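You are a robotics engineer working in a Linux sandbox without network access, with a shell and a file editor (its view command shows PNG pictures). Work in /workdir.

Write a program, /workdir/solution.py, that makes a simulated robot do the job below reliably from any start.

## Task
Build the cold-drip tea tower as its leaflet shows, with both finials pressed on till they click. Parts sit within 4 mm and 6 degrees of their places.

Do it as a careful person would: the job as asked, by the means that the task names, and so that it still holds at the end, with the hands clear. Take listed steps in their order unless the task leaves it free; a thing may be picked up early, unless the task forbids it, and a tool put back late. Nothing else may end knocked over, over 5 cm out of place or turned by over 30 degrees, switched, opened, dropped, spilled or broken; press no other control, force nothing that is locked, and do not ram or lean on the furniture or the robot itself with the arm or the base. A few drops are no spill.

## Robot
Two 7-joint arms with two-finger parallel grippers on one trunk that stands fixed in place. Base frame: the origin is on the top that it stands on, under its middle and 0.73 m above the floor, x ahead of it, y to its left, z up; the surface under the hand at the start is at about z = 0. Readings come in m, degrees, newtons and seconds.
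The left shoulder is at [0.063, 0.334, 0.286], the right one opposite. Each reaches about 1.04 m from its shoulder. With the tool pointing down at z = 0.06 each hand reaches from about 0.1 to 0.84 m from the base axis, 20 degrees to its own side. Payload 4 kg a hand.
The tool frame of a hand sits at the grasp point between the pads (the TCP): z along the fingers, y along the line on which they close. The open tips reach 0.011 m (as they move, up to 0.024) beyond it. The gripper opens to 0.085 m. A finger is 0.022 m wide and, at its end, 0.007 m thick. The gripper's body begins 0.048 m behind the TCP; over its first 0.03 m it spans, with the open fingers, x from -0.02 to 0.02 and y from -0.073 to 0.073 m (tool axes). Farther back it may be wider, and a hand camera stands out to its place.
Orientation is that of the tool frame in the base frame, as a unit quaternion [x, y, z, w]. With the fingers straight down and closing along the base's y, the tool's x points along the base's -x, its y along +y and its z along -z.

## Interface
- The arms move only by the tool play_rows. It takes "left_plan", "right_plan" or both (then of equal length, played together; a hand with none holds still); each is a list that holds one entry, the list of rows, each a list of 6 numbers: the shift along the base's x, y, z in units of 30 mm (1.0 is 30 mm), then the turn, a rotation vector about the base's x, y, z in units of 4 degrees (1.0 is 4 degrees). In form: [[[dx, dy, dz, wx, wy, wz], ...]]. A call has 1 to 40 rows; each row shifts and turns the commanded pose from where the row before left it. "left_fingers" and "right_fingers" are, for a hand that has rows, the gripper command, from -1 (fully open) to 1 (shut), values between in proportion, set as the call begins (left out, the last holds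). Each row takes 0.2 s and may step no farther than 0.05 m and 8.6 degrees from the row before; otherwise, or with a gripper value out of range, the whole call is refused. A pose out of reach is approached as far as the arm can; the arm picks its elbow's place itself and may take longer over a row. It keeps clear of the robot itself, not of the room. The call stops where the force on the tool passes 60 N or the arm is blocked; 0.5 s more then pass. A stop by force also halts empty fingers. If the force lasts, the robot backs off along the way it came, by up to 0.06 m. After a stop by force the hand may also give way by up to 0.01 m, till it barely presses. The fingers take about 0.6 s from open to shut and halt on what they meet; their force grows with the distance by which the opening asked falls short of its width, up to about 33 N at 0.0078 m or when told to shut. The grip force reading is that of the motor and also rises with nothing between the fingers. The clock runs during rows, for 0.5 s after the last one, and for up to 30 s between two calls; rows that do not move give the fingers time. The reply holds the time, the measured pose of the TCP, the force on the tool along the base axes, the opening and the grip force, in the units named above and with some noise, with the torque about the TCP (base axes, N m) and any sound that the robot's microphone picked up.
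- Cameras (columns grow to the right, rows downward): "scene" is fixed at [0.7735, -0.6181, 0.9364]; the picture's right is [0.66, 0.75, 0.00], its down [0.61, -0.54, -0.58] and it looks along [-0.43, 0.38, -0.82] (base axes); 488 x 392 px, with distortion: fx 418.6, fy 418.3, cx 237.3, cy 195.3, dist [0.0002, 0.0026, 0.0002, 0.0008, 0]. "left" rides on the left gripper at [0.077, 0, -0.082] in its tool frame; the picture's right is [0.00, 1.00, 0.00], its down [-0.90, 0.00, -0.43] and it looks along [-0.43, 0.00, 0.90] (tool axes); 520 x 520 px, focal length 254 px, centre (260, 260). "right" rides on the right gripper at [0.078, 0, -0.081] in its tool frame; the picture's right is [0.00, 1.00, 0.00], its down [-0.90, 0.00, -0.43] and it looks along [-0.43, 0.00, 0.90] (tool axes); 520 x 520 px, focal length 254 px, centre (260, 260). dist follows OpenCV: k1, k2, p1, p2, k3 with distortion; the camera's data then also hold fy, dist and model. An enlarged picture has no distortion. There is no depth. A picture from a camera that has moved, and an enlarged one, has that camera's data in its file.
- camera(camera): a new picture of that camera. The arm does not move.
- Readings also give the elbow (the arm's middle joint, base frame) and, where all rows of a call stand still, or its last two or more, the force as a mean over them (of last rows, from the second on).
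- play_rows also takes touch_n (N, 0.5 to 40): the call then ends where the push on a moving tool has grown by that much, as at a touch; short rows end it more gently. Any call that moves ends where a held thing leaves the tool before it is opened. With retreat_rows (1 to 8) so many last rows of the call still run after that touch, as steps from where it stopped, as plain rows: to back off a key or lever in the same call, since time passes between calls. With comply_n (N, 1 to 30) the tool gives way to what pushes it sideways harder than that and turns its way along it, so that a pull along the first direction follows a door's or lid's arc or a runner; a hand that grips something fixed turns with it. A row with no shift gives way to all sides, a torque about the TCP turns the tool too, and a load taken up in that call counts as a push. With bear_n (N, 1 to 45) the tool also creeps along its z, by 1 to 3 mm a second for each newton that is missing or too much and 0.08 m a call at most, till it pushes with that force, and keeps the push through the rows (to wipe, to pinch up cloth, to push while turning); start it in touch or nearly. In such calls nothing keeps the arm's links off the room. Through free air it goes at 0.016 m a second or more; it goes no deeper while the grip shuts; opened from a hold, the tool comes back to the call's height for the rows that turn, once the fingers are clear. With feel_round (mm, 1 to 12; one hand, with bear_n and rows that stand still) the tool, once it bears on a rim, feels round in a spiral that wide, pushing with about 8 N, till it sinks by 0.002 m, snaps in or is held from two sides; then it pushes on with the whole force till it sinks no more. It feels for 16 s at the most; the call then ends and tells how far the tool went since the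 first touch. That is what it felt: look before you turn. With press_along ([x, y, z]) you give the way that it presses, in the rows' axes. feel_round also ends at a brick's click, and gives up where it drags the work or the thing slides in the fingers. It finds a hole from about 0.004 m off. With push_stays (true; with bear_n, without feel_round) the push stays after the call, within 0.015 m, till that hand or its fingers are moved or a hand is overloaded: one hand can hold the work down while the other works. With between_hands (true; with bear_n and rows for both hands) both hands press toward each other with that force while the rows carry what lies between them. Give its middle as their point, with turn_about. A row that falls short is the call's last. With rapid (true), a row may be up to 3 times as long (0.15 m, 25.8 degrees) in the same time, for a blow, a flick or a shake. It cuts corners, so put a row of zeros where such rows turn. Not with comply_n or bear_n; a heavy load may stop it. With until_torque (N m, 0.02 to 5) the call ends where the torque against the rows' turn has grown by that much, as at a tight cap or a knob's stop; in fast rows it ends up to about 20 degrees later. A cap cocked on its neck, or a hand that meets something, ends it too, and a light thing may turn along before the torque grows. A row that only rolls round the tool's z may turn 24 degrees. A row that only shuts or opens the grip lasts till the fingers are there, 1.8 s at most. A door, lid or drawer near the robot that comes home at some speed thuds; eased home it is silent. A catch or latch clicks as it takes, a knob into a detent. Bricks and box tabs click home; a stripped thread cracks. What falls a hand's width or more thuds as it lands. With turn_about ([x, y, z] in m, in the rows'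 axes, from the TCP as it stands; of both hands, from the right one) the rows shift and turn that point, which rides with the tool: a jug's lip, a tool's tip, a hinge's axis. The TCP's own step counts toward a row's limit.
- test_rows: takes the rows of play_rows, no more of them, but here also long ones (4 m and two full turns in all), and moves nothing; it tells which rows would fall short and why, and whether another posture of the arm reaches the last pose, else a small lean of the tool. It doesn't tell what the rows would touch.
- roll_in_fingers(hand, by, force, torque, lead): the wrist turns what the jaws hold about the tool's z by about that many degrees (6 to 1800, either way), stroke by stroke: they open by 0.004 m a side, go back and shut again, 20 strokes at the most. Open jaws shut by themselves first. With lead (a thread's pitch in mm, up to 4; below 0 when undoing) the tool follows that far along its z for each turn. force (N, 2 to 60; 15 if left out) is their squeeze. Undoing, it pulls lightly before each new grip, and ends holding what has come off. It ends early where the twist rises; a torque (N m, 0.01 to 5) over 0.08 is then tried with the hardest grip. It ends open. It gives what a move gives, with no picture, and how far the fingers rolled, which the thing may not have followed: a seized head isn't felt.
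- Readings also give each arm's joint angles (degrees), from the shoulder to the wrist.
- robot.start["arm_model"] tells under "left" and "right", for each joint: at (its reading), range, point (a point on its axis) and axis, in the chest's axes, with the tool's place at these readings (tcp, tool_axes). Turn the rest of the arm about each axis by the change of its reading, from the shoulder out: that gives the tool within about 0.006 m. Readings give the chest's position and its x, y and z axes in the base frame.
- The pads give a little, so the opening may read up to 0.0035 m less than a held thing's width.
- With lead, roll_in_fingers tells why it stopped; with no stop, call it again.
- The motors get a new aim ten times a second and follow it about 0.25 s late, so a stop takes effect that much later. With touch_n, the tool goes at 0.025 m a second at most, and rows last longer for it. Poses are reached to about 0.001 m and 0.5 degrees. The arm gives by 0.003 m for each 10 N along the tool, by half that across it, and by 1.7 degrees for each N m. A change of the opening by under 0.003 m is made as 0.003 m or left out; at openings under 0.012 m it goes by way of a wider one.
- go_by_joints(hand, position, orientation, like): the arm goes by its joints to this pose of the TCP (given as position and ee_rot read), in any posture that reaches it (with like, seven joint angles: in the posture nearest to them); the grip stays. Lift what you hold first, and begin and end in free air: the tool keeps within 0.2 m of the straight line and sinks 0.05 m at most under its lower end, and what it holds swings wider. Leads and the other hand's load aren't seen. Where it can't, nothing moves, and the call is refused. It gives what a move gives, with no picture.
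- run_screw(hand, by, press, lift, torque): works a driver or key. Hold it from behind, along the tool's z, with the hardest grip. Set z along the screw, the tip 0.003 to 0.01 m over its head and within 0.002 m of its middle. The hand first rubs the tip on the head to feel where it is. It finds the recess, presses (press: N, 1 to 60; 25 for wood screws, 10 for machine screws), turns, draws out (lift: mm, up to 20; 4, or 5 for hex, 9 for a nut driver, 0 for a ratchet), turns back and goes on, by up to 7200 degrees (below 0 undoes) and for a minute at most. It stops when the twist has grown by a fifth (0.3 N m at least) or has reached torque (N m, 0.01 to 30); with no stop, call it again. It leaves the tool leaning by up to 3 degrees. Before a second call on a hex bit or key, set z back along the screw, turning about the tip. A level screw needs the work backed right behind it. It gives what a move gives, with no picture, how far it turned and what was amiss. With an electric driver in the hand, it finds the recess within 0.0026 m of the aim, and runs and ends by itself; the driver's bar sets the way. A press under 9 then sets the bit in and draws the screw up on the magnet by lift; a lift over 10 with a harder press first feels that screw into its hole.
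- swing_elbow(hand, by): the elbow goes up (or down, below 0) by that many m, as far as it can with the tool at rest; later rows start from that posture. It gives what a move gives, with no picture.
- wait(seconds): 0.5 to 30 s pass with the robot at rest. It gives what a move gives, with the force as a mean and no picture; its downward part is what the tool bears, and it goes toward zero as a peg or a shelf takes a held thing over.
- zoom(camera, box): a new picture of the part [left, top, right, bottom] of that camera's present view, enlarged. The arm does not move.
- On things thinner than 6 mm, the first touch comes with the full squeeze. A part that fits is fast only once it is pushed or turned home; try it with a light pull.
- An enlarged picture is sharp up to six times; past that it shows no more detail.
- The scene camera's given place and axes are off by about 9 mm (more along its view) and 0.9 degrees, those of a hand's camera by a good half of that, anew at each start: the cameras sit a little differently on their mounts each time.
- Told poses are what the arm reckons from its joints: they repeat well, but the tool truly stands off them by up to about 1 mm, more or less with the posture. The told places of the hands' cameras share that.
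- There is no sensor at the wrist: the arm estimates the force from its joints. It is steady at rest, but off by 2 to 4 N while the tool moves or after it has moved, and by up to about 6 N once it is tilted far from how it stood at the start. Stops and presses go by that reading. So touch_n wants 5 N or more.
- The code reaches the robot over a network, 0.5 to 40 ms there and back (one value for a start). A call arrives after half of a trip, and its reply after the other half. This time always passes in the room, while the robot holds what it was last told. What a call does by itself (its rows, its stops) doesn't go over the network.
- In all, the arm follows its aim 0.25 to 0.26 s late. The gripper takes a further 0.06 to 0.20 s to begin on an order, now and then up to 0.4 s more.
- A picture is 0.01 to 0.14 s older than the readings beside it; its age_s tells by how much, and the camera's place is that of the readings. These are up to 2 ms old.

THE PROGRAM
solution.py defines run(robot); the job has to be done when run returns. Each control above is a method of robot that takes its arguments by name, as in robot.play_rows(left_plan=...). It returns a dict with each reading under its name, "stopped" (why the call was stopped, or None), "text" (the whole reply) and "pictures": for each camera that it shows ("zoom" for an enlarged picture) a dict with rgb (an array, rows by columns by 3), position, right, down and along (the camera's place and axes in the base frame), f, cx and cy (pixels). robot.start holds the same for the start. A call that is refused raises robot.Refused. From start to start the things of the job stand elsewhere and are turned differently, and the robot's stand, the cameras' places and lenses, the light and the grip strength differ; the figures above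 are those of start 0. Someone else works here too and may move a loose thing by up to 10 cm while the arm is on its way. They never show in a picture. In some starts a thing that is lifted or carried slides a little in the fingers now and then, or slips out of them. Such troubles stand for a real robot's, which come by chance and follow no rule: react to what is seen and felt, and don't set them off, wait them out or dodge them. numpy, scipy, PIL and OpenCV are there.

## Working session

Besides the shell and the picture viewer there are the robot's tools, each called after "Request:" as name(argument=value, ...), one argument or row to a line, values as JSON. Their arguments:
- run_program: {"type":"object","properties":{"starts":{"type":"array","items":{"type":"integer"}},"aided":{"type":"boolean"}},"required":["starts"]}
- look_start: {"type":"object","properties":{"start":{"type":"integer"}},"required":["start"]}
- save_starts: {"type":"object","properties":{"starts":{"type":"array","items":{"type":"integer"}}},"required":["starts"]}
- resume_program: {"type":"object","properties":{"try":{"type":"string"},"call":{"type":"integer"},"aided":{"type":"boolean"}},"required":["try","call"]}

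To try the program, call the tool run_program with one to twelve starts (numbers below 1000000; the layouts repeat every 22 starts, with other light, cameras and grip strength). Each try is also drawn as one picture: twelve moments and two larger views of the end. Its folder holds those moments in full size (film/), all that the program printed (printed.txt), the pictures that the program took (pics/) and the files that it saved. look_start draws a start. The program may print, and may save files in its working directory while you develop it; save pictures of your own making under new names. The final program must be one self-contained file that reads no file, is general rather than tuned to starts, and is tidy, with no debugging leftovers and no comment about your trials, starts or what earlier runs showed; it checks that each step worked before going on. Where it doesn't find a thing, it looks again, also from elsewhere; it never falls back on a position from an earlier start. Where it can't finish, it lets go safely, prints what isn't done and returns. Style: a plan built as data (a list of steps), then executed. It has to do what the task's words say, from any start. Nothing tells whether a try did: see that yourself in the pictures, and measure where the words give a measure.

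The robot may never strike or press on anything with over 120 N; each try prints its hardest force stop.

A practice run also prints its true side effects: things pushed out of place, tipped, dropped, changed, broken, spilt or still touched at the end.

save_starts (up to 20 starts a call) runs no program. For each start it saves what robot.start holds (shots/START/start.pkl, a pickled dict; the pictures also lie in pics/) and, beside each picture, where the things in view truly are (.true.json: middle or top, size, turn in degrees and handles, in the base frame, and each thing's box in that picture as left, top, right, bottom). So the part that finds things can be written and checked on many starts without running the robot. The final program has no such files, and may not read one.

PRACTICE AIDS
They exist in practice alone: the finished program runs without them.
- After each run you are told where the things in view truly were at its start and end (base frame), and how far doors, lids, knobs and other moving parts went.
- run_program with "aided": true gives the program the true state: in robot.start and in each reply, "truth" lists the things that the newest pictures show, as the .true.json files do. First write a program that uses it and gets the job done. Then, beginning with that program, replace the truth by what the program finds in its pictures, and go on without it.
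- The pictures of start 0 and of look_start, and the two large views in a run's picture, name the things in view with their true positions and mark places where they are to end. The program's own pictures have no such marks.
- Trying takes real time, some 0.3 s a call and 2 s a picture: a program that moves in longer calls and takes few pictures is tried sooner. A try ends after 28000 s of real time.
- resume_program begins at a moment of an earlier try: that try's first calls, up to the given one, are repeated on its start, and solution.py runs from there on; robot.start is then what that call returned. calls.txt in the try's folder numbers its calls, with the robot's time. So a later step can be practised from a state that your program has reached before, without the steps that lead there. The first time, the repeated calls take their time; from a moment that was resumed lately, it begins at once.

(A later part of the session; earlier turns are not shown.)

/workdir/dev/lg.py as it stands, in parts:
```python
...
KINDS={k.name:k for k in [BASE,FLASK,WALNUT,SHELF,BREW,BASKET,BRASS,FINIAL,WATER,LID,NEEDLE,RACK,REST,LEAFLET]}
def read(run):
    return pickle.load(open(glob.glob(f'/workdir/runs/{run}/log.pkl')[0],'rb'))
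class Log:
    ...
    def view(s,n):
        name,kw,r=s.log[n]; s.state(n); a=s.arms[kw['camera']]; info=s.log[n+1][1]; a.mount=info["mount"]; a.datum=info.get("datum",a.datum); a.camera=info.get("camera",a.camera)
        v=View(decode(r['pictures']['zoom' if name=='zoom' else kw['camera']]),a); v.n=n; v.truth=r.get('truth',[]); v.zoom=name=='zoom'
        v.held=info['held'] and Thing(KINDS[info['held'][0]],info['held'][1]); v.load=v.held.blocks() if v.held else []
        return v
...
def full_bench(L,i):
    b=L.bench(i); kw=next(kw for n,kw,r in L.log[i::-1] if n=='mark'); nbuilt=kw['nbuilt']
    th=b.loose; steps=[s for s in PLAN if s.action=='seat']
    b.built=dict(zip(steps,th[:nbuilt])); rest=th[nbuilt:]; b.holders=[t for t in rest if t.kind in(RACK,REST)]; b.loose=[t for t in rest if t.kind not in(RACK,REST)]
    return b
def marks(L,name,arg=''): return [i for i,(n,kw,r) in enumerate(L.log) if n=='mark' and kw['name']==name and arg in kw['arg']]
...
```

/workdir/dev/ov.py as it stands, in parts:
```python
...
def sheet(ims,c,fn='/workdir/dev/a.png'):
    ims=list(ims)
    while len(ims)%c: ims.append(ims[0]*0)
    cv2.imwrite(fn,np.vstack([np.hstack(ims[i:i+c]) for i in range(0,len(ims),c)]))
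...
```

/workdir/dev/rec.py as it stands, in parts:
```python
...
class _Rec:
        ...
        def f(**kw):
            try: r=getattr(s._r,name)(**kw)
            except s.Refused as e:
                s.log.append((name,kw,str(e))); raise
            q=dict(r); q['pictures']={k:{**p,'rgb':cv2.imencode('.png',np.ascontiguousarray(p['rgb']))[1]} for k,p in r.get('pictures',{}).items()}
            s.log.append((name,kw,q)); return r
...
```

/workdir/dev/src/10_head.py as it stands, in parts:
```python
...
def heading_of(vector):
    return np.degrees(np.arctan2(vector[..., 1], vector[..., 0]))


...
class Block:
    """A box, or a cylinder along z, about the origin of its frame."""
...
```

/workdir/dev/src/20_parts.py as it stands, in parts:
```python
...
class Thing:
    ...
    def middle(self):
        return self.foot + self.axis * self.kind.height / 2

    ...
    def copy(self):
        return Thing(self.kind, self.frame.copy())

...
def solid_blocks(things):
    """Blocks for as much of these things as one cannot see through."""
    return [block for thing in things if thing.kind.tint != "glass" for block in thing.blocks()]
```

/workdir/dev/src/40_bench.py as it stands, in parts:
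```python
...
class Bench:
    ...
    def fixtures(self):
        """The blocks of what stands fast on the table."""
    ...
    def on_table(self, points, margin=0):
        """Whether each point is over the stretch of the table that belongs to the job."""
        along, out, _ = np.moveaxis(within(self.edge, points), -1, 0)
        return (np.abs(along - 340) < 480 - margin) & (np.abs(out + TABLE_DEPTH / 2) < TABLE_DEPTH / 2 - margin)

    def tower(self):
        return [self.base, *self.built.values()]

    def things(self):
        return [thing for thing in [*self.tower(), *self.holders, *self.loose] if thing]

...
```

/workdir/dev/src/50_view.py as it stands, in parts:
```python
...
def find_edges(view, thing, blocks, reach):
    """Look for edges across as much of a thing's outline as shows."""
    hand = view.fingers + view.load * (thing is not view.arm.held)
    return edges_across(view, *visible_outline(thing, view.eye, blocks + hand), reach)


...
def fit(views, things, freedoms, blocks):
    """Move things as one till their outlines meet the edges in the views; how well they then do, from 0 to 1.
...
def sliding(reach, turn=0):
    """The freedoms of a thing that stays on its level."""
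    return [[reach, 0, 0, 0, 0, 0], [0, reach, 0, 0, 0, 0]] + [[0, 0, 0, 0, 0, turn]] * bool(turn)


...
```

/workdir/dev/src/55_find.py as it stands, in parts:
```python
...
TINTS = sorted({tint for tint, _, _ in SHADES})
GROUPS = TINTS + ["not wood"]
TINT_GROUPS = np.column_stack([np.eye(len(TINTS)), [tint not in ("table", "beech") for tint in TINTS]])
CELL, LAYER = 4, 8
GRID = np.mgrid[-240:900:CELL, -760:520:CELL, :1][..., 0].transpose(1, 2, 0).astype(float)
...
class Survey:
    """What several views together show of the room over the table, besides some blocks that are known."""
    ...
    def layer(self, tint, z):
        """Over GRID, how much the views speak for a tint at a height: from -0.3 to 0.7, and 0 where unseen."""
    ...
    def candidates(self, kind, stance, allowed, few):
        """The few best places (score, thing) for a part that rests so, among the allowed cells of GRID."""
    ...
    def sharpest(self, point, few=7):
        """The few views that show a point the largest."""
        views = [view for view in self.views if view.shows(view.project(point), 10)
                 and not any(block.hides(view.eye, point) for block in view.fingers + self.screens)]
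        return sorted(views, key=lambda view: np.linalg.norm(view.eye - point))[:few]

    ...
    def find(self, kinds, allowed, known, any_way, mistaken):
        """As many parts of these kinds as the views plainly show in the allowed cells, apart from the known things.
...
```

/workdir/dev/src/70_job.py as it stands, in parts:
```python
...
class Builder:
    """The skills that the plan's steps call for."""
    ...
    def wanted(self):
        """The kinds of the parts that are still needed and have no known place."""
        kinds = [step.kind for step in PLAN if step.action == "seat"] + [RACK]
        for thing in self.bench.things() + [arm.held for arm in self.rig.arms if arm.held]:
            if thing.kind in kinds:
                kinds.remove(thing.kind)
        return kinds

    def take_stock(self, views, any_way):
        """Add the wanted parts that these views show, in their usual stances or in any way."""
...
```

View /workdir/dev/a.png

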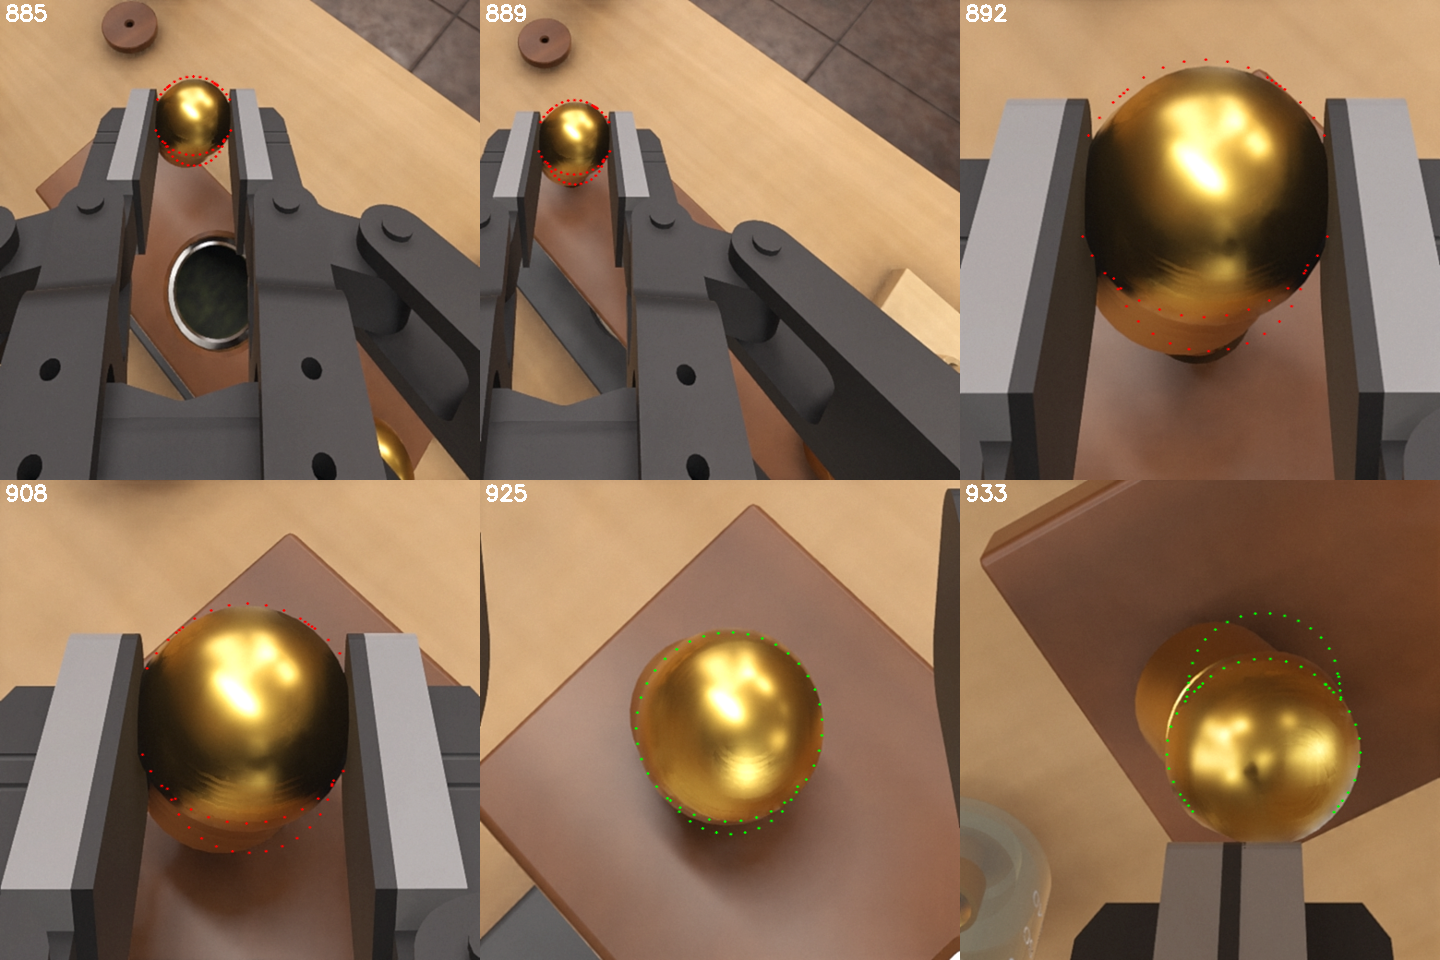

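```bash
cd /workdir/dev; cat > t45.py <<'E'
# every sight_tower fit: shift, and quality of the wide fit against a fit that stays
from lg import *
for run in sorted(glob.glob('/workdir/runs/'+sys.argv[1]+'/log.pkl')):
    run=run.split('/')[-2]; L=Log(run); out=[]
    for i,(n,kw,r) in enumerate(L.log):
        if n=='fit' and kw['who']=='sight_tower':
            d=(kw['after'][0]-kw['before'][0])[:3,3]
            if np.linalg.norm(d[:2])>float(sys.argv[2]):
                vs=[L.view(k) for k in kw['views']]; th=[Thing(KINDS[k],f.copy()) for k,f in zip(kw['kinds'],kw['before'])]
                bl=[Block(*b) for b in kw['blocks']]
                q=fit(vs,th,sliding(1.5,0.5),bl); e=(th[0].frame-kw['before'][0])[:3,3]
                npts=sum(len(x.points) for x in [find_edges(v,t,bl+solid_blocks(o for o in th if o is not t),2) for v in vs for t in th] if x)
                out.append('  %d n%d views %d pts %d reach %g wide q %.2f %s | stay q %.2f %s'%(i,len(th),len(vs),npts,kw['freedoms'][0,0],kw['q'],d.round(1),q,e.round(1)))
    print(run); print('\n'.join(out))
E
python t45.py '029*' 2; python t45.py '027*' 2
```

```text
029_start104

029_start109

029_start115
  376 n5 views 1 pts 346 reach 8 wide q 0.73 [-1.3 -1.5  0. ] | stay q 0.73 [-1.3 -1.5  0. ]
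  1263 n13 views 1 pts 423 reach 8 wide q 0.58 [1.2 2.3 0. ] | stay q 0.56 [1.1 1.1 0. ]
029_start123
  1039 n11 views 1 pts 493 reach 8 wide q 0.70 [-0.4 -2.   0. ] | stay q 0.70 [-0.4 -2.   0. ]
  1214 n14 views 1 pts 491 reach 8 wide q 0.69 [-2.4 -2.4 -0. ] | stay q 0.65 [-1.1 -2.3  0. ]
029_start127
  887 n11 views 1 pts 37 reach 8 wide q 0.63 [4.8 0.4 0. ] | stay q 0.73 [0.9 0.2 0. ]
  932 n12 views 1 pts 565 reach 4 wide q 0.58 [-5.1  0.8  0. ] | stay q 0.48 [-1.5  0.8  0. ]
029_start132

027_start39
  608 n9 views 1 pts 414 reach 8 wide q 0.71 [-1.9 -1.1  0. ] | stay q 0.71 [-1.9 -1.2  0. ]
027_start42

027_start56

027_start60

027_start65

027_start71
```

```bash
cd /workdir/dev; python lg.py 029_start115 790 1130 | grep -v "   fit" | grep -v "zoom\|camera" | cut -c1-170; python lg.py 029_start109 110 260 | grep -v "   fit" | grep -v "zoom\|camera" | cut -c1-150
```

```text
790 play r 20 {'touch_n': 18} t544 [361.8 142.3 275.   60.   -0.4] o0.0 f [-1. -0.  2.] q3 -11 stopped in row 17 (right hand): the force on the t ['heard: snap']
791 play r 2  t545 [360.8 141.5 305.9  60.    0.4] o0.0 f [-1.  0.  1.] q3 -11  
792 ## seat panel 6: seat the finial (second)
793 ## shift 
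794 ## pick 
795 play r 29 {'fingers': 0.06} t561 [164.4 171.1 140.1 199.9  23.3] o40.0 f [-0. -1.  2.] q3 -13  
796 go_b r 0  t562 [164.5 170.8 140.2 200.   23.4] o40.0 f [-1. -2.  2.] q3 -3  
797 play r 8 {'fingers': 0.06} t566 [149.  177.7  77.2 232.   19.8] o40.0 f [-0. -1.  0.] q3 -7  
798 go_b r 0  t567 [148.5 177.8  77.5 231.9  19.9] o40.0 f [-0. -1.  1.] q3 -3  
799 !! {'text': 'no clear path for the right hand', 'where': ['seat', 'fetch', 'shift', 'pick', 'take_hold', 'overlook', 'go', 'refuse']}
800 ## recover no clear path for the right hand
801 play r 13 {'touch_n': 15} t573 [148.8 177.6 137.  232.   19.9] o40.0 f [-1.  0.  1.] q3 -8  
802 play r 37  t581 [ 431.  -245.   430.5   13.     0.1] o40.0 f [ 0.  0. -0.] q3 37  
803 go_b r 0  t584 [ 431.2 -244.7  430.9   13.     0.3] o40.0 f [-1.  0.  0.] q3 0  
804 ## search 
805 ## seat panel 6: seat the finial (second)
806 ## shift 
807 ## pick 
808 play r 23 {'fingers': 0.06} t598 [150.  178.4 177.   33.8 -22.9] o40.0 f [ 0. -1.  2.] q3 -11  
809 go_b r 0  t600 [150.1 178.4 177.3  33.8 -22.9] o40.0 f [ 0. -0.  0.] q3 -1  
810 play r 26 {'fingers': 0.06} t606 [156.5 179.1 221.5  79.2 -28.6] o40.0 f [-2. -0.  2.] q3 -6  
811 go_b r 0  t607 [156.4 179.1 221.8  79.2 -28.7] o40.0 f [-1. -0.  1.] q3 -3  
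812 !! {'text': 'no clear path for the right hand', 'where': ['seat', 'fetch', 'shift', 'pick', 'take_hold', 'overlook', 'go', 'refuse']}
813 ## recover no clear path for the right hand
814 play r 22  t614 [ 430.1 -244.7  430.7   13.     0. ] o40.0 f [0. 0. 2.] q3 31  
815 go_b r 0  t616 [ 430.4 -244.5  430.6   13.     0.1] o40.0 f [-1. -0.  1.] q3 1  
816 ## search 
817 ## seat panel 6: seat the finial (second)
818 ## shift 
819 ## pick 
820 play r 23 {'fingers': 0.06} t630 [167.8 245.  159.1   4.2  15.2] o40.0 f [-2. -1.  1.] q3 -15  
854 play r 17 {'touch_n': 8} t635 [167.9 246.3  77.4   4.9  14.9] o40.0 f [-0.  1.  1.] q3 -15  
858 play r 1  t636 [167.9 246.6  77.7   6.   15.1] o40.0 f [-0.  0.  1.] q3 -15  
859 play r 10 {'touch_n': 8} t638 [168.1 245.9  27.1   6.   15.1] o40.0 f [-2.  0.  3.] q3 -14  
863 play r 1  t639 [168.  246.   27.5   5.1  15. ] o40.0 f [-0.  1.  2.] q3 -14  
864 play r 1 {'fingers': 1.0} t640 [168.1 246.2  27.8   5.1  15. ] o21.5 f [-0.  0.  2.] q3 -14  
865 play r 6  t642 [168.3 245.8  78.3   5.1  14.9] o21.5 f [-0.  1. -0.] q3 -14  
866 ## put_down 
867 play r 40  t654 [ 65.9 118.3 192.9 173.5  14.6] o21.5 f [-0.  0.  2.] q3 -48  
868 play r 6  t655 [ 78.3 119.9  99.5 156.1  15.1] o21.5 f [-1.  0.  2.] q3 -40  
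869 go_b r 0  t658 [ 78.  120.3 100.  156.2  15.1] o21.5 f [0. 1. 1.] q3 -0  
870 play r 2  t659 [ 82.6 119.1  78.2 150.   15.1] o21.5 f [-1. -1.  2.] q3 1  
871 ## lower 
872 play r 18 {'touch_n': 8} t663 [ 82.3 118.6  27.3 150.1  15. ] o21.5 f [ 1. -1.  8.] q3 1  
873 ## let_go 
874 play r 1 {'fingers': 0.06} t664 [ 82.2 118.7  27.3 150.1  15. ] o40.9 f [0. 0. 1.] q3 1  
875 play r 5  t666 [ 82.1 118.9  64.4 150.2  15.1] o40.9 f [-1. -0.  1.] q3 0  
876 ## shift 
877 ## pick 
878 play r 36 {'fingers': 0.06} t676 [ 92.1 112.8 159.8 -29.7  38. ] o40.9 f [-1.  0.  0.] q3 15  
912 ## shift 
913 ## pick 
914 play r 3 {'fingers': 0.06} t680 [ 91.6 115.6 159.4 -39.5  38.1] o40.9 f [-1.  1.  1.] q3 15  
948 play r 17 {'touch_n': 8} t686 [ 92.1 115.4  77.1 -39.   38.1] o40.9 f [-1.  1.  0.] q3 12  
952 play r 1  t687 [ 90.7 115.7  77.3 -38.5  38. ] o40.9 f [-1.  1.  1.] q3 12  
953 play r 10 {'touch_n': 8} t689 [ 91.7 115.8  27.8 -38.4  38.3] o40.9 f [-1.  0.  0.] q3 10  
957 play r 1  t690 [ 91.7 115.8  27.7 -38.4  38.3] o40.9 f [-2.  0.  0.] q3 10  
958 play r 1 {'fingers': 1.0} t691 [ 91.7 115.7  28.1 -38.4  38.3] o21.2 f [-2.  0.  2.] q3 10  
959 play r 6  t693 [ 92.7 115.8  77.6 -38.2  37.9] o21.2 f [-2.  0. -1.] q3 12  
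960 ## put_down 
961 play r 40  t708 [ 49.4  75.6 205.4 190.1 -31.2] o21.2 f [-0.  1.  1.] q3 -5  
962 play r 8  t710 [ 57.  109.6 155.1 219.9 -42.6] o21.2 f [1. 1. 0.] q3 -11  
963 go_b r 0  t711 [ 56.8 109.2 154.9 220.  -42.5] o21.2 f [1. 1. 0.] q3 -5  
964 !! {'text': 'no clear path for the right hand', 'where': ['seat', 'fetch', 'shift', 'put_down', 'go', 'refuse']}
965 ## recover no clear path for the right hand
966 play r 12 {'touch_n': 15} t721 [ 56.7 109.5 215.5 220.  -42.5] o21.2 f [1. 0. 0.] q3 -4  
967 ## put_down 
968 play r 40  t730 [ 90.2 115.8 294.3 -24.3  34.1] o21.2 f [-2.  1.  0.] q3 39  
969 play r 7  t732 [ 92.4 115.7 150.6 -38.3  38.2] o21.2 f [-2.  0. -1.] q3 35  
970 go_b r 0  t734 [ 92.6 116.1 150.6 -38.2  38.3] o21.2 f [-1.  0.  0.] q3 1  
971 play r 4  t735 [ 91.6 116.   77.7 -38.2  38.4] o21.2 f [-2.  0.  1.] q3 -3  
972 ## lower 
973 play r 18 {'touch_n': 8} t740 [ 91.3 115.8  28.1 -38.7  38.4] o21.2 f [-1.  0.  2.] q3 -6 stopped in row 18 (right hand): the force on the t 
974 wait r 0 {'seconds': 1} t741 [ 91.4 115.8  28.1 -38.7  38.4] o21.2 f [-1.  0.  2.] q3 -6  
975 ## let_go 
976 play r 1 {'fingers': 0.06} t742 [ 91.3 115.7  28.  -38.7  38.4] o40.0 f [-1.  0.  1.] q3 -6  
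977 play r 4  t743 [ 91.8 115.4  68.5 -38.7  38.4] o40.0 f [-2.  1.  0.] q3 -5  
978 play r 25  t749 [ 430.6 -245.2  430.1   13.1   -0.3] o40.0 f [-0.  0.  1.] q3 14  
979 ## search 
980 ## seat panel 6: seat the finial (second)
981 ## shift 
982 ## pick 
983 play l 33 {'fingers': 0.06} t758 [ 91.3 115.9 158.6 -38.7  38.4] o39.7 f [ 2. -3.  1.] q3 -43  
984 go_b l 0  t761 [ 91.2 115.8 159.1 -38.7  38.4] o39.7 f [ 1. -4.  1.] q3 -2  
1018 ## shift 
1019 ## pick 
1020 play l 3 {'fingers': 0.06} t766 [ 91.6 115.9 160.4 -26.7  37.9] o39.7 f [ 0. -3.  2.] q3 0  
1054 play l 17 {'touch_n': 8} t772 [ 91.2 116.6  77.9 -26.7  38. ] o39.7 f [ 1. -2.  4.] q3 0  
1058 play l 1  t772 [ 91.5 116.6  78.1 -27.4  37.9] o39.7 f [ 2. -3.  4.] q3 0  
1059 play l 11 {'touch_n': 8} t775 [ 91.3 116.4  28.  -27.4  37.9] o39.7 f [ 1. -4.  3.] q3 -1  
1063 play l 1  t776 [ 91.3 116.7  28.  -27.4  37.9] o39.7 f [ 0. -4.  3.] q3 -1  
1064 play l 1 {'fingers': 1.0} t777 [ 91.3 116.6  27.9 -27.9  37.9] o20.9 f [-1. -4.  3.] q3 -1  
1065 play l 6  t779 [ 91.  116.7  77.9 -27.9  38.2] o20.9 f [ 0. -4.  0.] q3 -0  
1066 ## put_down 
1067 play l 29  t785 [ 135.6 -120.8   86.6  179.7  -47.8] o20.9 f [ 1. -4.  4.] q3 2  
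1068 ## lower 
1069 play l 21 {'touch_n': 8} t790 [ 136.5 -121.    29.4  179.8  -47.2] o20.9 f [ 1. -2.  3.] q3 2 stopped in row 21 (left hand): the force on the to 
1070 wait r 0 {'seconds': 1} t792 [ 430.8 -244.8  430.1   13.1   -0.3] o40.0 f [-0.  1.  1.] q3 14  
1071 ## let_go 
1072 play l 1 {'fingers': 0.06} t793 [ 136.3 -121.1   29.4  179.8  -47.2] o40.3 f [ 1. -2.  2.] q3 2  
1073 play l 6  t794 [ 135.7 -120.8   79.5  179.8  -47.2] o40.3 f [ 0. -3.  2.] q3 1  
1074 ## pick 
1075 play l 20 {'fingers': 0.06} t800 [ 168.  -113.9  143.6  -46.    -8.4] o40.3 f [-2. -2.  1.] q3 69  
1076 !! {'text': 'no clear path for the left hand', 'where': ['seat', 'fetch', 'pick', 'take_hold', 'overlook', 'go', 'refuse']}
1077 ## recover no clear path for the left hand
1078 play l 12 {'touch_n': 15} t805 [ 167.9 -113.9  204.2  -46.    -8.4] o40.3 f [ 1. -1.  1.] q3 74  
1079 go_b l 0  t809 [ 167.9 -113.7  204.4  -46.    -8.1] o40.3 f [-0. -1. -0.] q3 -1  
1080 play l 33  t816 [226.6 671.7 431.3  64.    0.3] o40.3 f [-0. -0.  2.] q3 54  
1081 go_b l 0  t819 [226.4 672.1 431.2  64.    0.5] o40.3 f [ 1. -2.  0.] q3 3  
1082 ## search 
1083 ## seat panel 6: seat the finial (second)
1084 ## pick 
1085 play l 39 {'fingers': 0.06} t828 [ 122.1 -121.4  161.4  -15.1   15. ] o40.3 f [ 2. -1. -0.] q3 -34  
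1086 go_b l 0  t830 [ 121.9 -121.3  161.2  -15.2   14.9] o40.3 f [ 1. -2.  2.] q3 0  
1121 play l 15 {'touch_n': 8} t835 [ 121.9 -121.3   90.5  -15.2   15.1] o40.3 f [ 0. -2.  2.] q3 -0  
1125 play l 1  t836 [ 122.  -121.4   90.7  -15.2   14.9] o40.3 f [ 0. -2.  2.] q3 -0  
1126 play l 13 {'touch_n': 8} t839 [ 122.3 -121.6   30.5  -15.2   14.9] o40.3 f [ 0. -1.  3.] q3 -2  
114 play r 8 {'touch_n': 8} t148 [142.  247.1 124.4 -44.9  30.1] o76.2 f [ 1.  1. -0.] q3 16  
118 !! {'text': 'the flask is not where it was', 'where': ['seat', 'fetch', 'pick', 'take_hold', 'sight']}
119 ## recover the flask is not where it was
120 play r 13 {'touch_n': 15} t151 [142.1 247.2 183.7 -44.9  30.2] o76.2 f [-0.  0. -1.] q3 18  
121 ## search 
122 play r 5 {'fingers': -1.0} t153 [211.9 227.1 252.5 -18.   30. ] o85.1 f [-0. -1. -1.] q3 14  
125 play r 38 {'fingers': -1.0} t162 [121.6 126.2 232.9  82.5 -14.8] o85.1 f [ 1. -2. -0.] q3 -1  
128 play r 2 {'fingers': -1.0} t163 [120.6 121.3 251.8  82.4 -14.8] o85.1 f [ 0. -1. -0.] q3 -1  
131 play r 11 {'fingers': -1.0} t166 [254.9 201.5 233.5 157.2 -15.2] o85.1 f [-0. -0. -2.] q3 -22  
134 play r 21  t173 [ 426.7 -232.   429.    14.9   -0. ] o85.1 f [-1. -2. -0.] q3 12  
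135 play l 20 {'fingers': -1.0} t179 [510.  202.  367.4  39.6  -0.1] o85.1 f [-0.  2.  2.] q3 -24  
138 play l 7 {'fingers': -1.0} t181 [329.2 252.9 370.8  28.2  15.1] o85.1 f [1. 0. 0.] q3 -24  
141 play l 11 {'fingers': -1.0} t184 [ 84.9 137.2 370.4 -41.1  15.1] o85.1 f [0. 0. 2.] q3 -49  
142 go_b l 0  t188 [ 85.2 137.1 370.4 -40.8  14.9] o85.1 f [-2. -1.  3.] q3 -4  
145 play l 8 {'fingers': -1.0} t190 [ 43.5 -83.7 368.1 -36.    0.3] o85.1 f [0. 0. 1.] q3 -12  
148 play l 33  t197 [214.  677.3 429.   65.9  -0.1] o85.1 f [ 1. -1.  2.] q3 49  
149 go_b l 0  t200 [214.3 676.5 429.   66.   -0.2] o85.1 f [ 2. -1.  1.] q3 0  
150 play r 16 {'fingers': -1.0} t205 [113.5 -84.8 369.9 120.8  15. ] o85.1 f [-1.  0.  2.] q3 -27  
153 play r 9 {'fingers': -1.0} t207 [ 321.8 -174.8  368.1   89.4   -0.1] o85.1 f [-0. -0. -2.] q3 1  
156 play r 11 {'fingers': -1.0} t211 [349.6 109.6 367.7 111.6   0.3] o85.1 f [ 0. -1. -1.] q3 -4  
159 play r 11 {'fingers': -1.0} t214 [614.5 -31.8 340.7  89.  -15. ] o85.1 f [ 1. -2. -0.] q3 -0  
162 play r 7 {'fingers': -1.0} t217 [ 544.9 -186.8  367.    71.7   -0.2] o85.1 f [ 0. -2.  0.] q3 6  
165 ## seat panel 2: seat the flask
166 ## shift 
167 !! {'text': 'the flask cannot be reached', 'where': ['seat', 'fetch', 'shift']}
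168 ## recover the flask cannot be reached
169 ## search 
170 play r 24 {'fingers': -1.0} t230 [ 19.7 -81.7 228.3 169.6 -15.9] o85.1 f [-0. -0. -1.] q3 -29  
171 go_b r 0  t232 [ 20.6 -80.9 228.4 169.4 -15.9] o85.1 f [ 1.  0. -0.] q3 -5  
172 play r 2 {'fingers': -1.0} t232 [ -1.8 -85.8 233.8 176.6 -14.8] o85.1 f [-0. -1.  0.] q3 -9  
175 play r 4 {'fingers': -1.0} t234 [ 55.3 -88.4 193.4 176.4 -30.1] o85.1 f [-2. -0. -1.] q3 4  
178 play r 2 {'fingers': -1.0} t235 [ 65.5 -90.8 210.7 176.4 -30.2] o85.1 f [ 0.  0. -1.] q3 5  
181 play r 4 {'fingers': -1.0} t237 [ -1.6 -85.1 233.4 176.4 -14.9] o85.1 f [ 1. -1. -1.] q3 -10  
184 play r 37  t248 [ 426.9 -232.4  430.7   14.9    0.1] o85.1 f [-0. -1.  1.] q3 39  
185 go_b r 0  t250 [ 427.3 -232.1  430.5   15.1   -0. ] o85.1 f [ 0. -1. -0.] q3 3  
186 play l 20 {'fingers': -1.0} t255 [510.7 201.1 368.   39.5   0. ] o85.1 f [ 0. -0.  0.] q3 -22  
189 play l 7 {'fingers': -1.0} t257 [328.4 252.9 370.7  28.2  14.9] o85.1 f [ 1. -0.  2.] q3 -24  
192 play l 11 {'fingers': -1.0} t260 [ 84.8 137.6 370.3 -41.3  14.8] o85.1 f [ 2. -1.  3.] q3 -49  
193 go_b l 0  t263 [ 85.4 138.3 370.3 -41.6  14.8] o85.1 f [ 0. -0.  3.] q3 -4  
196 play l 8 {'fingers': -1.0} t266 [ 43.1 -83.3 368.  -36.1   0.1] o85.1 f [1. 1. 1.] q3 -12  
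199 play l 33  t273 [214.7 676.7 428.8  66.1   0.2] o85.1 f [ 1. -0.  2.] q3 50  
200 go_b l 0  t276 [215.1 676.8 429.1  66.    0.4] o85.1 f [ 0. -0.  0.] q3 0  
201 play r 16 {'fingers': -1.0} t280 [112.4 -85.3 369.9 121.6  15.3] o85.1 f [ 0. -1. -1.] q3 -35  
202 go_b r 0  t282 [112.9 -85.  369.9 121.7  15.3] o85.1 f [0. 0. 1.] q3 -18  
205 play r 9 {'fingers': -1.0} t284 [ 322.3 -174.2  367.9   89.4   -0.2] o85.1 f [-1.  0. -2.] q3 9  
208 play r 11 {'fingers': -1.0} t288 [349.5 109.6 368.1 111.6  -0.1] o85.1 f [ 1. -1.  1.] q3 1  
211 play r 11 {'fingers': -1.0} t291 [614.7 -31.4 340.6  89.  -14.7] o85.1 f [ 1. -3.  0.] q3 3  
214 play r 7 {'fingers': -1.0} t294 [ 542.6 -186.6  368.1   71.6   -0.2] o85.1 f [ 0. -1.  1.] q3 12  
217 ## seat panel 2: seat the flask
218 ## pick 
219 play r 9  t303 [ 427.5 -231.6  430.3   14.8    0. ] o85.1 f [-0. -1.  1.] q3 20  
220 play l 32 {'fingers': -0.79} t310 [ 55.7 200.9 158.9 269.8  30.2] o76.5 f [ 0. -0.  3.] q3 -60  
221 go_b l 0  t314 [ 55.9 200.2 158.5 269.8  30.1] o76.5 f [1. 2. 2.] q3 -2  
228 play l 7 {'touch_n': 8} t316 [ 54.2 199.6 124.6 269.9  30.2] o76.5 f [2. 1. 3.] q3 -3  
232 play l 1  t316 [ 54.2 199.6 124.5 269.8  30.1] o76.5 f [2. 1. 3.] q3 -3  
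233 play l 15 {'touch_n': 8} t320 [ 53.6 199.5  54.  269.8  30.2] o76.5 f [-1.  2.  4.] q3 -3  
237 play l 1  t321 [ 53.6 199.5  54.1 269.8  30.1] o76.5 f [-1.  2.  4.] q3 -3  
238 play l 1 {'fingers': 1.0} t322 [ 54.2 200.2  54.  -89.9  30.1] o57.0 f [-0.  2.  3.] q3 -3  
239 play l 8  t324 [ 53.6 199.7 124.1 -89.9  30.1] o57.0 f [1. 2. 1.] q3 -3  
240 ## line_up 
241 play l 20  t329 [277.2 225.2 126.9 -50.2  30. ] o57.0 f [-1.  2.  0.] q3 28  
242 go_b l 0  t331 [277.7 225.  126.7 -50.3  30.1] o57.0 f [0. 1. 0.] q3 -0  
246 play l 4  t333 [331.8 270.  116.  -50.2  30.3] o57.0 f [0. 1. 2.] q3 2  
250 play l 11  t336 [304.1 247.6  99.9 -50.4  29.9] o57.0 f [-1.  0.  2.] q3 0  
```

```bash
cd /workdir/dev; cat > t46.py <<'E'
# t46.py RUN search_entry [nviews]: candidates of a search, offline
from lg import *
L=Log(sys.argv[1]); i=int(sys.argv[2]); j=next((j for j in range(i+1,len(L.log)) if L.log[j][0]=='mark'),len(L.log))
ns=[kw['n'] for n,kw,r in L.log[i:j] if n=='view'][:int(sys.argv[3]) if len(sys.argv)>3 else 4]
b=full_bench(L,i); vs=[L.view(n) for n in ns]
B=Builder.__new__(Builder); B.bench=b; B.rig=type('R',(),dict(arms=b.arms)); n=len(b.loose); print([k.name for k in B.wanted()],ns)
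f0=fit_loose
def spy(views,thing,*a,**k):
    m=thing.middle; q=f0(views,thing,*a,**k); print('   cand',thing.kind.name,m.round(0),'->',thing.middle.round(0),round(heading_of(thing.axis)),round(thing.lean),len(views),'q %.2f'%q); return q
Survey.find.__globals__['fit_loose']=spy
p0=Survey.places
def pl(s,*a):
    r=p0(s,*a); print('   scores',[round(float(x[0]),2) for x in r]); return r
Survey.places=pl
B.take_stock(vs,True); print([(t.kind.name,t.middle.round(0),round(t.lean)) for t in b.loose[n:]])
sheet([cv2.resize(v.rgb[:,:,::-1],(390,390)) for v in vs],4)
E
python t46.py 029_start109 121 13;  python t46.py 029_start109 121 4
```

```text
['flask'] [123, 126, 129, 132, 136, 139, 143, 146, 151, 154, 157, 160, 163]
   scores [0.28, 0.4, 0.34, 0.29, 0.2]
   cand flask [ 32. 212.  40.] -> [ 47. 203.  40.] 0 0 7 q 0.25
   cand flask [ 48. 208.  29.] -> [ 44. 209.  29.] -44 90 7 q 0.23
   cand flask [-128. -148.   29.] -> [-129. -150.   29.] -158 90 3 q 0.32
   cand flask [-128.  -72.   29.] -> [-126.  -78.   29.] 167 90 1 q 0.38
   cand flask [  4. 200.  29.] -> [-11. 208.  29.] -8 90 7 q 0.21
[('flask', array([-126.,  -78.,   29.]), 90)]
['flask'] [123, 126, 129, 132]
   scores [0.32, 0.16, 0.38, 0.27]
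   cand flask [ 32. 196.  40.] -> [ 32. 205.  40.] 0 0 4 q 0.23
   cand flask [ 76. 196.  40.] -> [ 66. 200.  40.] 0 0 4 q 0.26
   cand flask [ 36. 204.  29.] -> [ 43. 202.  29.] -9 90 4 q 0.24
   cand flask [ 80. 204.  29.] -> [ 73. 202.  29.] -3 90 4 q 0.24
[]
```

View /workdir/dev/a.png

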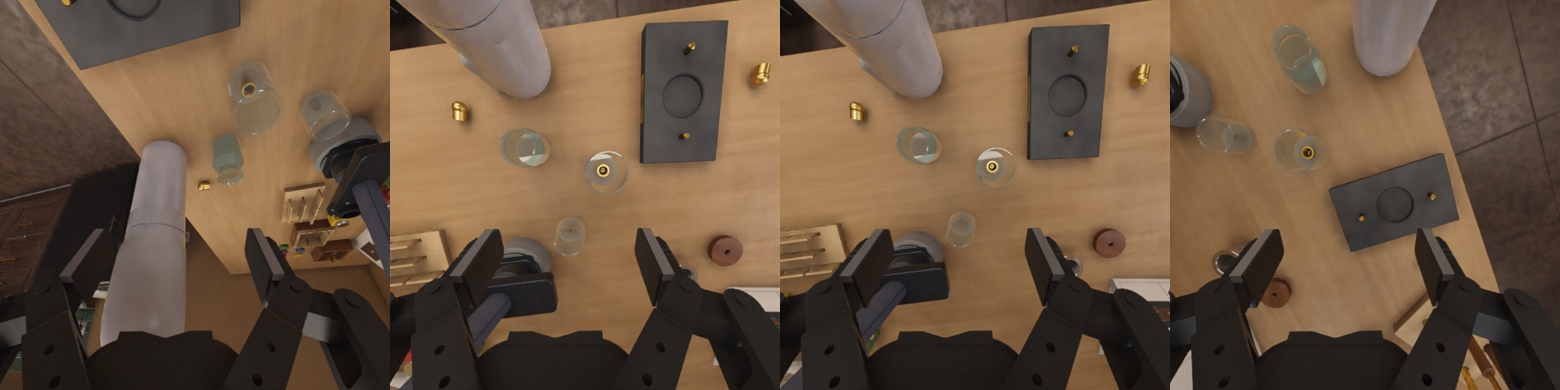

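```bash
cd /workdir/dev; cat > t47.py <<'E'
from lg import *
L=Log('029_start109'); b=full_bench(L,121)
for t in b.things(): print(t.kind.name,t.middle.round(0),round(t.lean))
vs=[L.view(n) for n in (123,126,129,132)]
blocks=b.fixtures()+[k for t in b.tower()+b.loose for k in t.blocks()]
s=Survey(vs,blocks); ims=[]
for v,sh in zip(vs,s.shares):
    ims.append(cv2.resize(np.dstack([sh[...,TINTS.index(k)]*2.5 for k in ('glass','table','other')]).astype('u1'),(390,390)))
for z in (8,24,48,72):
    l=s.layer('glass',z); i,j=(54+240)//4,(200+760)//4
    ims.append(cv2.resize(cv2.cvtColor(np.clip((l[i-30:i+30,j-30:j+30]+0.3)*255,0,255).astype('u1'),cv2.COLOR_GRAY2BGR),(390,390),interpolation=cv2.INTER_NEAREST))
sheet(ims,4)
E
python t47.py
```

```text
base [303. 250.  20.] 0
column rack [608. 252.  10.] 0
shelf rest [634.   7.   3.] 0
shelf rest [625.  96.   3.] 0
finial [429. 266.  11.] 86
lid [376. -24.   9.] 0
brass column [684. 253.  59.] 0
brass column [616. 217.  59.] 0
shelf [634.   7.  21.] 0
shelf [625.  96.  21.] 0
walnut column [653. 315.  66.] 0
finial [-47. 276.  11.] 86
leaf basket [280. -45.  24.] 0
walnut column [585. 280.  66.] 0
drip needle [543. 218.  71.] 0
water glass [167. 154.  44.] 0
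brew glass [100.  56.  32.] 0
```

View /workdir/dev/a.png

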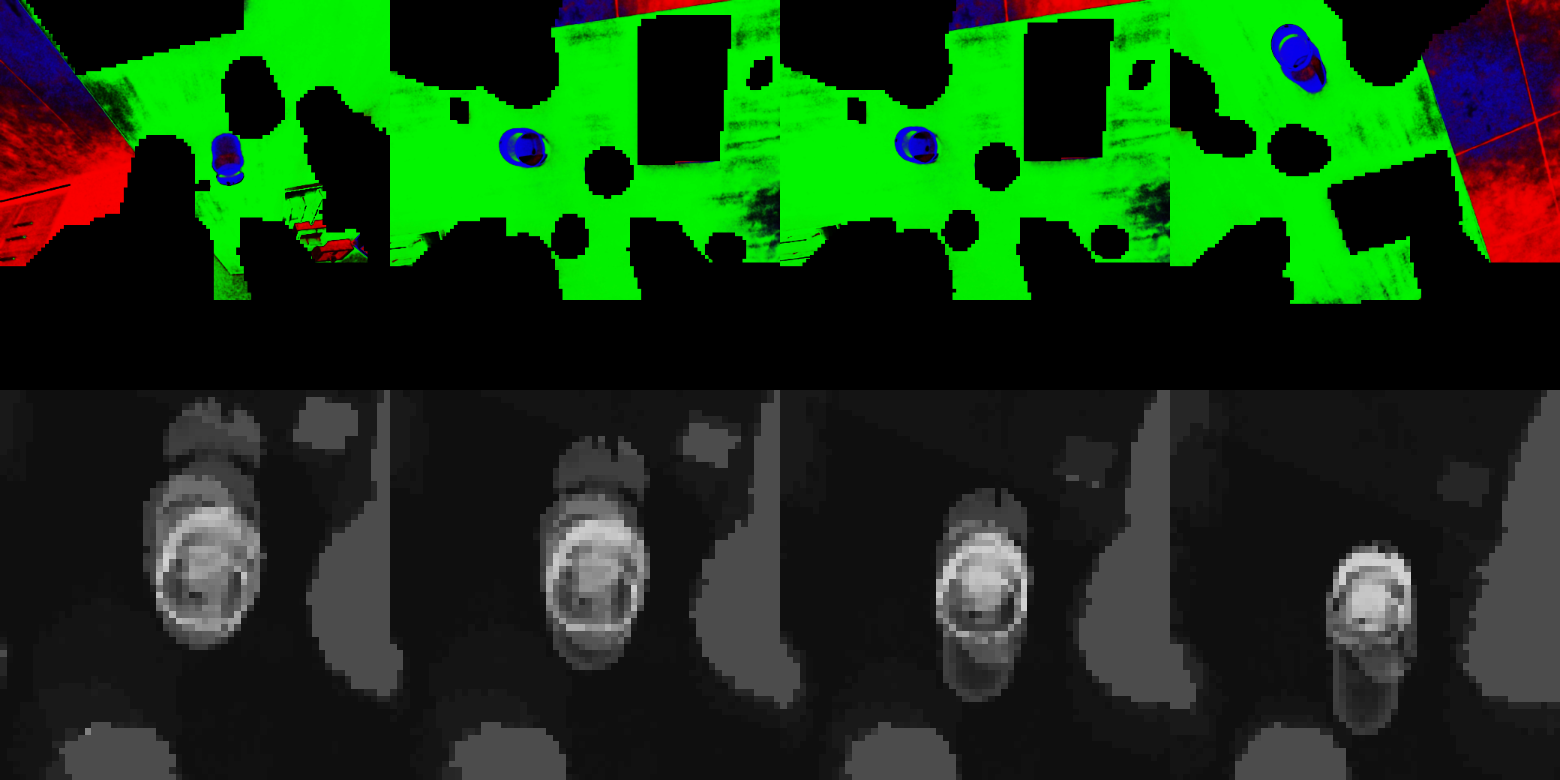

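```bash
cd /workdir/dev; cat > t48.py <<'E'
# glass candidates by tint group, on the first survey and on its four nearest views
from lg import *
G=Survey.layer.__globals__
groups={'glass':('glass',),'g+p':('glass','paper'),'g+p+s':('glass','paper','slate'),'g+p+o':('glass','paper','slate','other'),'notwood':[t for t in TINTS if t not in('table','beech')]}
TG=G['TINT_GROUPS'].copy(); res={k:[] for k in groups}
for run in sorted(sum((glob.glob('/workdir/runs/'+g+'/log.pkl') for g in sys.argv[1:]),[])):
    run=run.split('/')[-2]; L=Log(run); i=marks(L,'seat')[0]; b=full_bench(L,i)
    mounts=L.log[i][1]['mounts']; last={}
    for n,kw,r in L.log[:i]:
        if n=='view': last[L.log[kw['n']][1]['camera']]=kw
    ns=[kw['n'] for n,kw,r in L.log[:i] if n=='view' and L.log[kw['n']][0]=='camera']
    vs=[L.view(n) for n in ns]
    for h,kw in last.items(): L.arms[h].mount=mounts[h]; L.arms[h].datum=kw['datum']; L.arms[h].camera=kw['camera']
    blocks=b.fixtures()+b.base.blocks(); S=Survey(vs,blocks); allowed=b.on_table(GRID)
    for t in [t for t in b.loose if t.kind.tint=='glass']:
        near=allowed&(np.linalg.norm(GRID-t.foot,axis=2)<45)
        four=S.sharpest(t.middle,4); S4=Survey([],[]); S4.views=four; S4.shares=[S.shares[vs.index(v)] for v in four]
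        for k,g in groups.items():
            T=TG.copy(); T[:,TINTS.index('glass')]=[x in g for x in TINTS]; G['TINT_GROUPS']=T; row=[]
            for s in (S,S4):
                s.layers={}; c=s.candidates(t.kind,(0,0),near,1); row+=[np.linalg.norm(c[0][1].foot-t.foot),c[0][0]] if c else [50,0]
            res[k].append(row)
for k,r in res.items():
    r=np.array(r); print('%-8s'%k,len(r),'all: err',np.percentile(r[:,0],[50,90,100]).round(1),'score',np.percentile(r[:,1],[0,50]).round(2),'| four: err',np.percentile(r[:,2],[50,90,100]).round(1),'score',np.percentile(r[:,3],[0,50]).round(2))
E
export OMP_NUM_THREADS=1; (timeout 570 python t48.py '029*' > o1.txt 2>&1 & timeout 570 python t48.py '027*' > o2.txt 2>&1; wait); cat o1.txt o2.txt
```

```text
glass    18 all: err [ 5.5  8.7 11.2] score [0.24 0.37] | four: err [ 6.5  9.5 16. ] score [0.17 0.33]
g+p      18 all: err [5.2 7.5 9.3] score [0.42 0.48] | four: err [ 6.1  9.5 10. ] score [0.37 0.41]
g+p+s    18 all: err [5.2 7.5 9.3] score [0.42 0.48] | four: err [ 6.1  9.5 10. ] score [0.37 0.42]
g+p+o    18 all: err [4.8 6.8 8.5] score [0.45 0.51] | four: err [ 6.1  9.5 10. ] score [0.39 0.44]
notwood  18 all: err [5.3 7.6 8.5] score [0.42 0.52] | four: err [ 6.1  9.1 10. ] score [0.34 0.45]
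glass    18 all: err [ 6.5  9.5 10. ] score [0.29 0.39] | four: err [ 6.7 11.5 13.7] score [0.2  0.35]
g+p      18 all: err [4.6 7.4 8.9] score [0.41 0.49] | four: err [ 6.3 10.5 12.5] score [0.38 0.44]
g+p+s    18 all: err [4.6 7.4 8.9] score [0.41 0.49] | four: err [ 6.3 10.5 12.5] score [0.38 0.44]
g+p+o    18 all: err [3.9 7.1 7.4] score [0.45 0.52] | four: err [ 7.  10.5 12.5] score [0.4  0.46]
notwood  18 all: err [3.8 6.8 7.4] score [0.48 0.52] | four: err [ 6.3 11.5 12.5] score [0.41 0.47]
```

```bash
cd /workdir/dev; cat > t49.py <<'E'
# quality statistics of inspect / sight fits
from lg import *
import collections
Q=collections.defaultdict(list)
for run in sorted(sum((glob.glob('/workdir/runs/'+g+'/log.pkl') for g in sys.argv[1:]),[])):
    run=run.split('/')[-2]; st,log=read(run); grp=None
    for i,(n,kw,r) in enumerate(log):
        if n=='fit' and kw['who'] in('inspect','sight','sight_tower'):
            nxt=log[i+1]; 
            if kw['who']=='sight':
                grp=max(grp or 0,kw['q'])
                if nxt[0]!='fit': Q['sight',kw['kinds'][0]].append((grp,0,run[-8:],i)); grp=None
            else: Q[kw['who'],kw['kinds'][0]].append((kw['q'],np.linalg.norm((kw['after'][0]-kw['before'][0])[:3,3]),run[-8:],i))
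for k in sorted(Q):
    q=np.array([x[0] for x in Q[k]]); d=np.array([x[1] for x in Q[k]])
    print('%-12s%-14s'%k,len(q),'plain %.2f'%KINDS[k[1]].plain,np.sort(q)[:5].round(2),'med %.2f'%np.median(q),'shift',np.sort(d)[-4:].round(1) if k[0]!='sight' else '')
E
python t49.py '022*' '023*' '024*' '027*' '029*'
```

```text
inspect     brass column   59 plain 0.50 [0.8  0.81 0.82 0.84 0.85] med 0.89 shift [1.  1.  1.1 1.3]
inspect     brew glass     30 plain 0.42 [0.67 0.71 0.75 0.76 0.76] med 0.80 shift [0.9 0.9 1.  1.2]
inspect     drip needle    27 plain 0.42 [0.78 0.8  0.8  0.82 0.82] med 0.84 shift [1.1 1.3 1.3 2.1]
inspect     finial         114 plain 0.60 [0.44 0.6  0.68 0.77 0.77] med 0.82 shift [1.3 2.6 5.2 6.3]
inspect     flask          30 plain 0.42 [0.69 0.71 0.71 0.71 0.71] med 0.74 shift [0.9 1.  1.1 1.6]
inspect     leaf basket    31 plain 0.42 [0.6  0.61 0.62 0.65 0.67] med 0.74 shift [1.4 1.5 2.4 3.3]
inspect     lid            27 plain 0.42 [0.68 0.72 0.72 0.74 0.75] med 0.79 shift [1.1 1.2 1.3 1.7]
inspect     shelf          59 plain 0.42 [0.51 0.74 0.75 0.75 0.76] med 0.83 shift [1.2 1.2 1.2 1.5]
inspect     walnut column  60 plain 0.50 [0.75 0.79 0.8  0.86 0.87] med 0.91 shift [0.6 0.6 0.9 1. ]
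inspect     water glass    27 plain 0.42 [0.63 0.68 0.69 0.69 0.69] med 0.77 shift [1.  1.  1.2 1.3]
sight       brass column   203 plain 0.50 [0.42 0.43 0.43 0.44 0.45] med 0.90 shift 
sight       brew glass     98 plain 0.42 [0.11 0.13 0.41 0.59 0.6 ] med 0.66 shift 
sight       drip needle    97 plain 0.42 [0.3  0.33 0.33 0.35 0.36] med 0.62 shift 
sight       finial         519 plain 0.60 [0.06 0.09 0.12 0.2  0.22] med 0.82 shift 
sight       flask          96 plain 0.42 [0.09 0.2  0.57 0.57 0.58] med 0.64 shift 
sight       leaf basket    93 plain 0.42 [0.55 0.58 0.58 0.58 0.59] med 0.66 shift 
sight       lid            84 plain 0.42 [0.57 0.63 0.63 0.63 0.63] med 0.70 shift 
sight       shelf          180 plain 0.42 [0.57 0.58 0.58 0.58 0.59] med 0.75 shift 
sight       walnut column  189 plain 0.50 [0.49 0.7  0.7  0.71 0.72] med 0.89 shift 
sight       water glass    91 plain 0.42 [0.56 0.56 0.57 0.58 0.58] med 0.64 shift 
sight_tower base           1282 plain 0.42 [0.5  0.51 0.52 0.55 0.56] med 0.73 shift [3.6 3.8 4.8 5.2]
```

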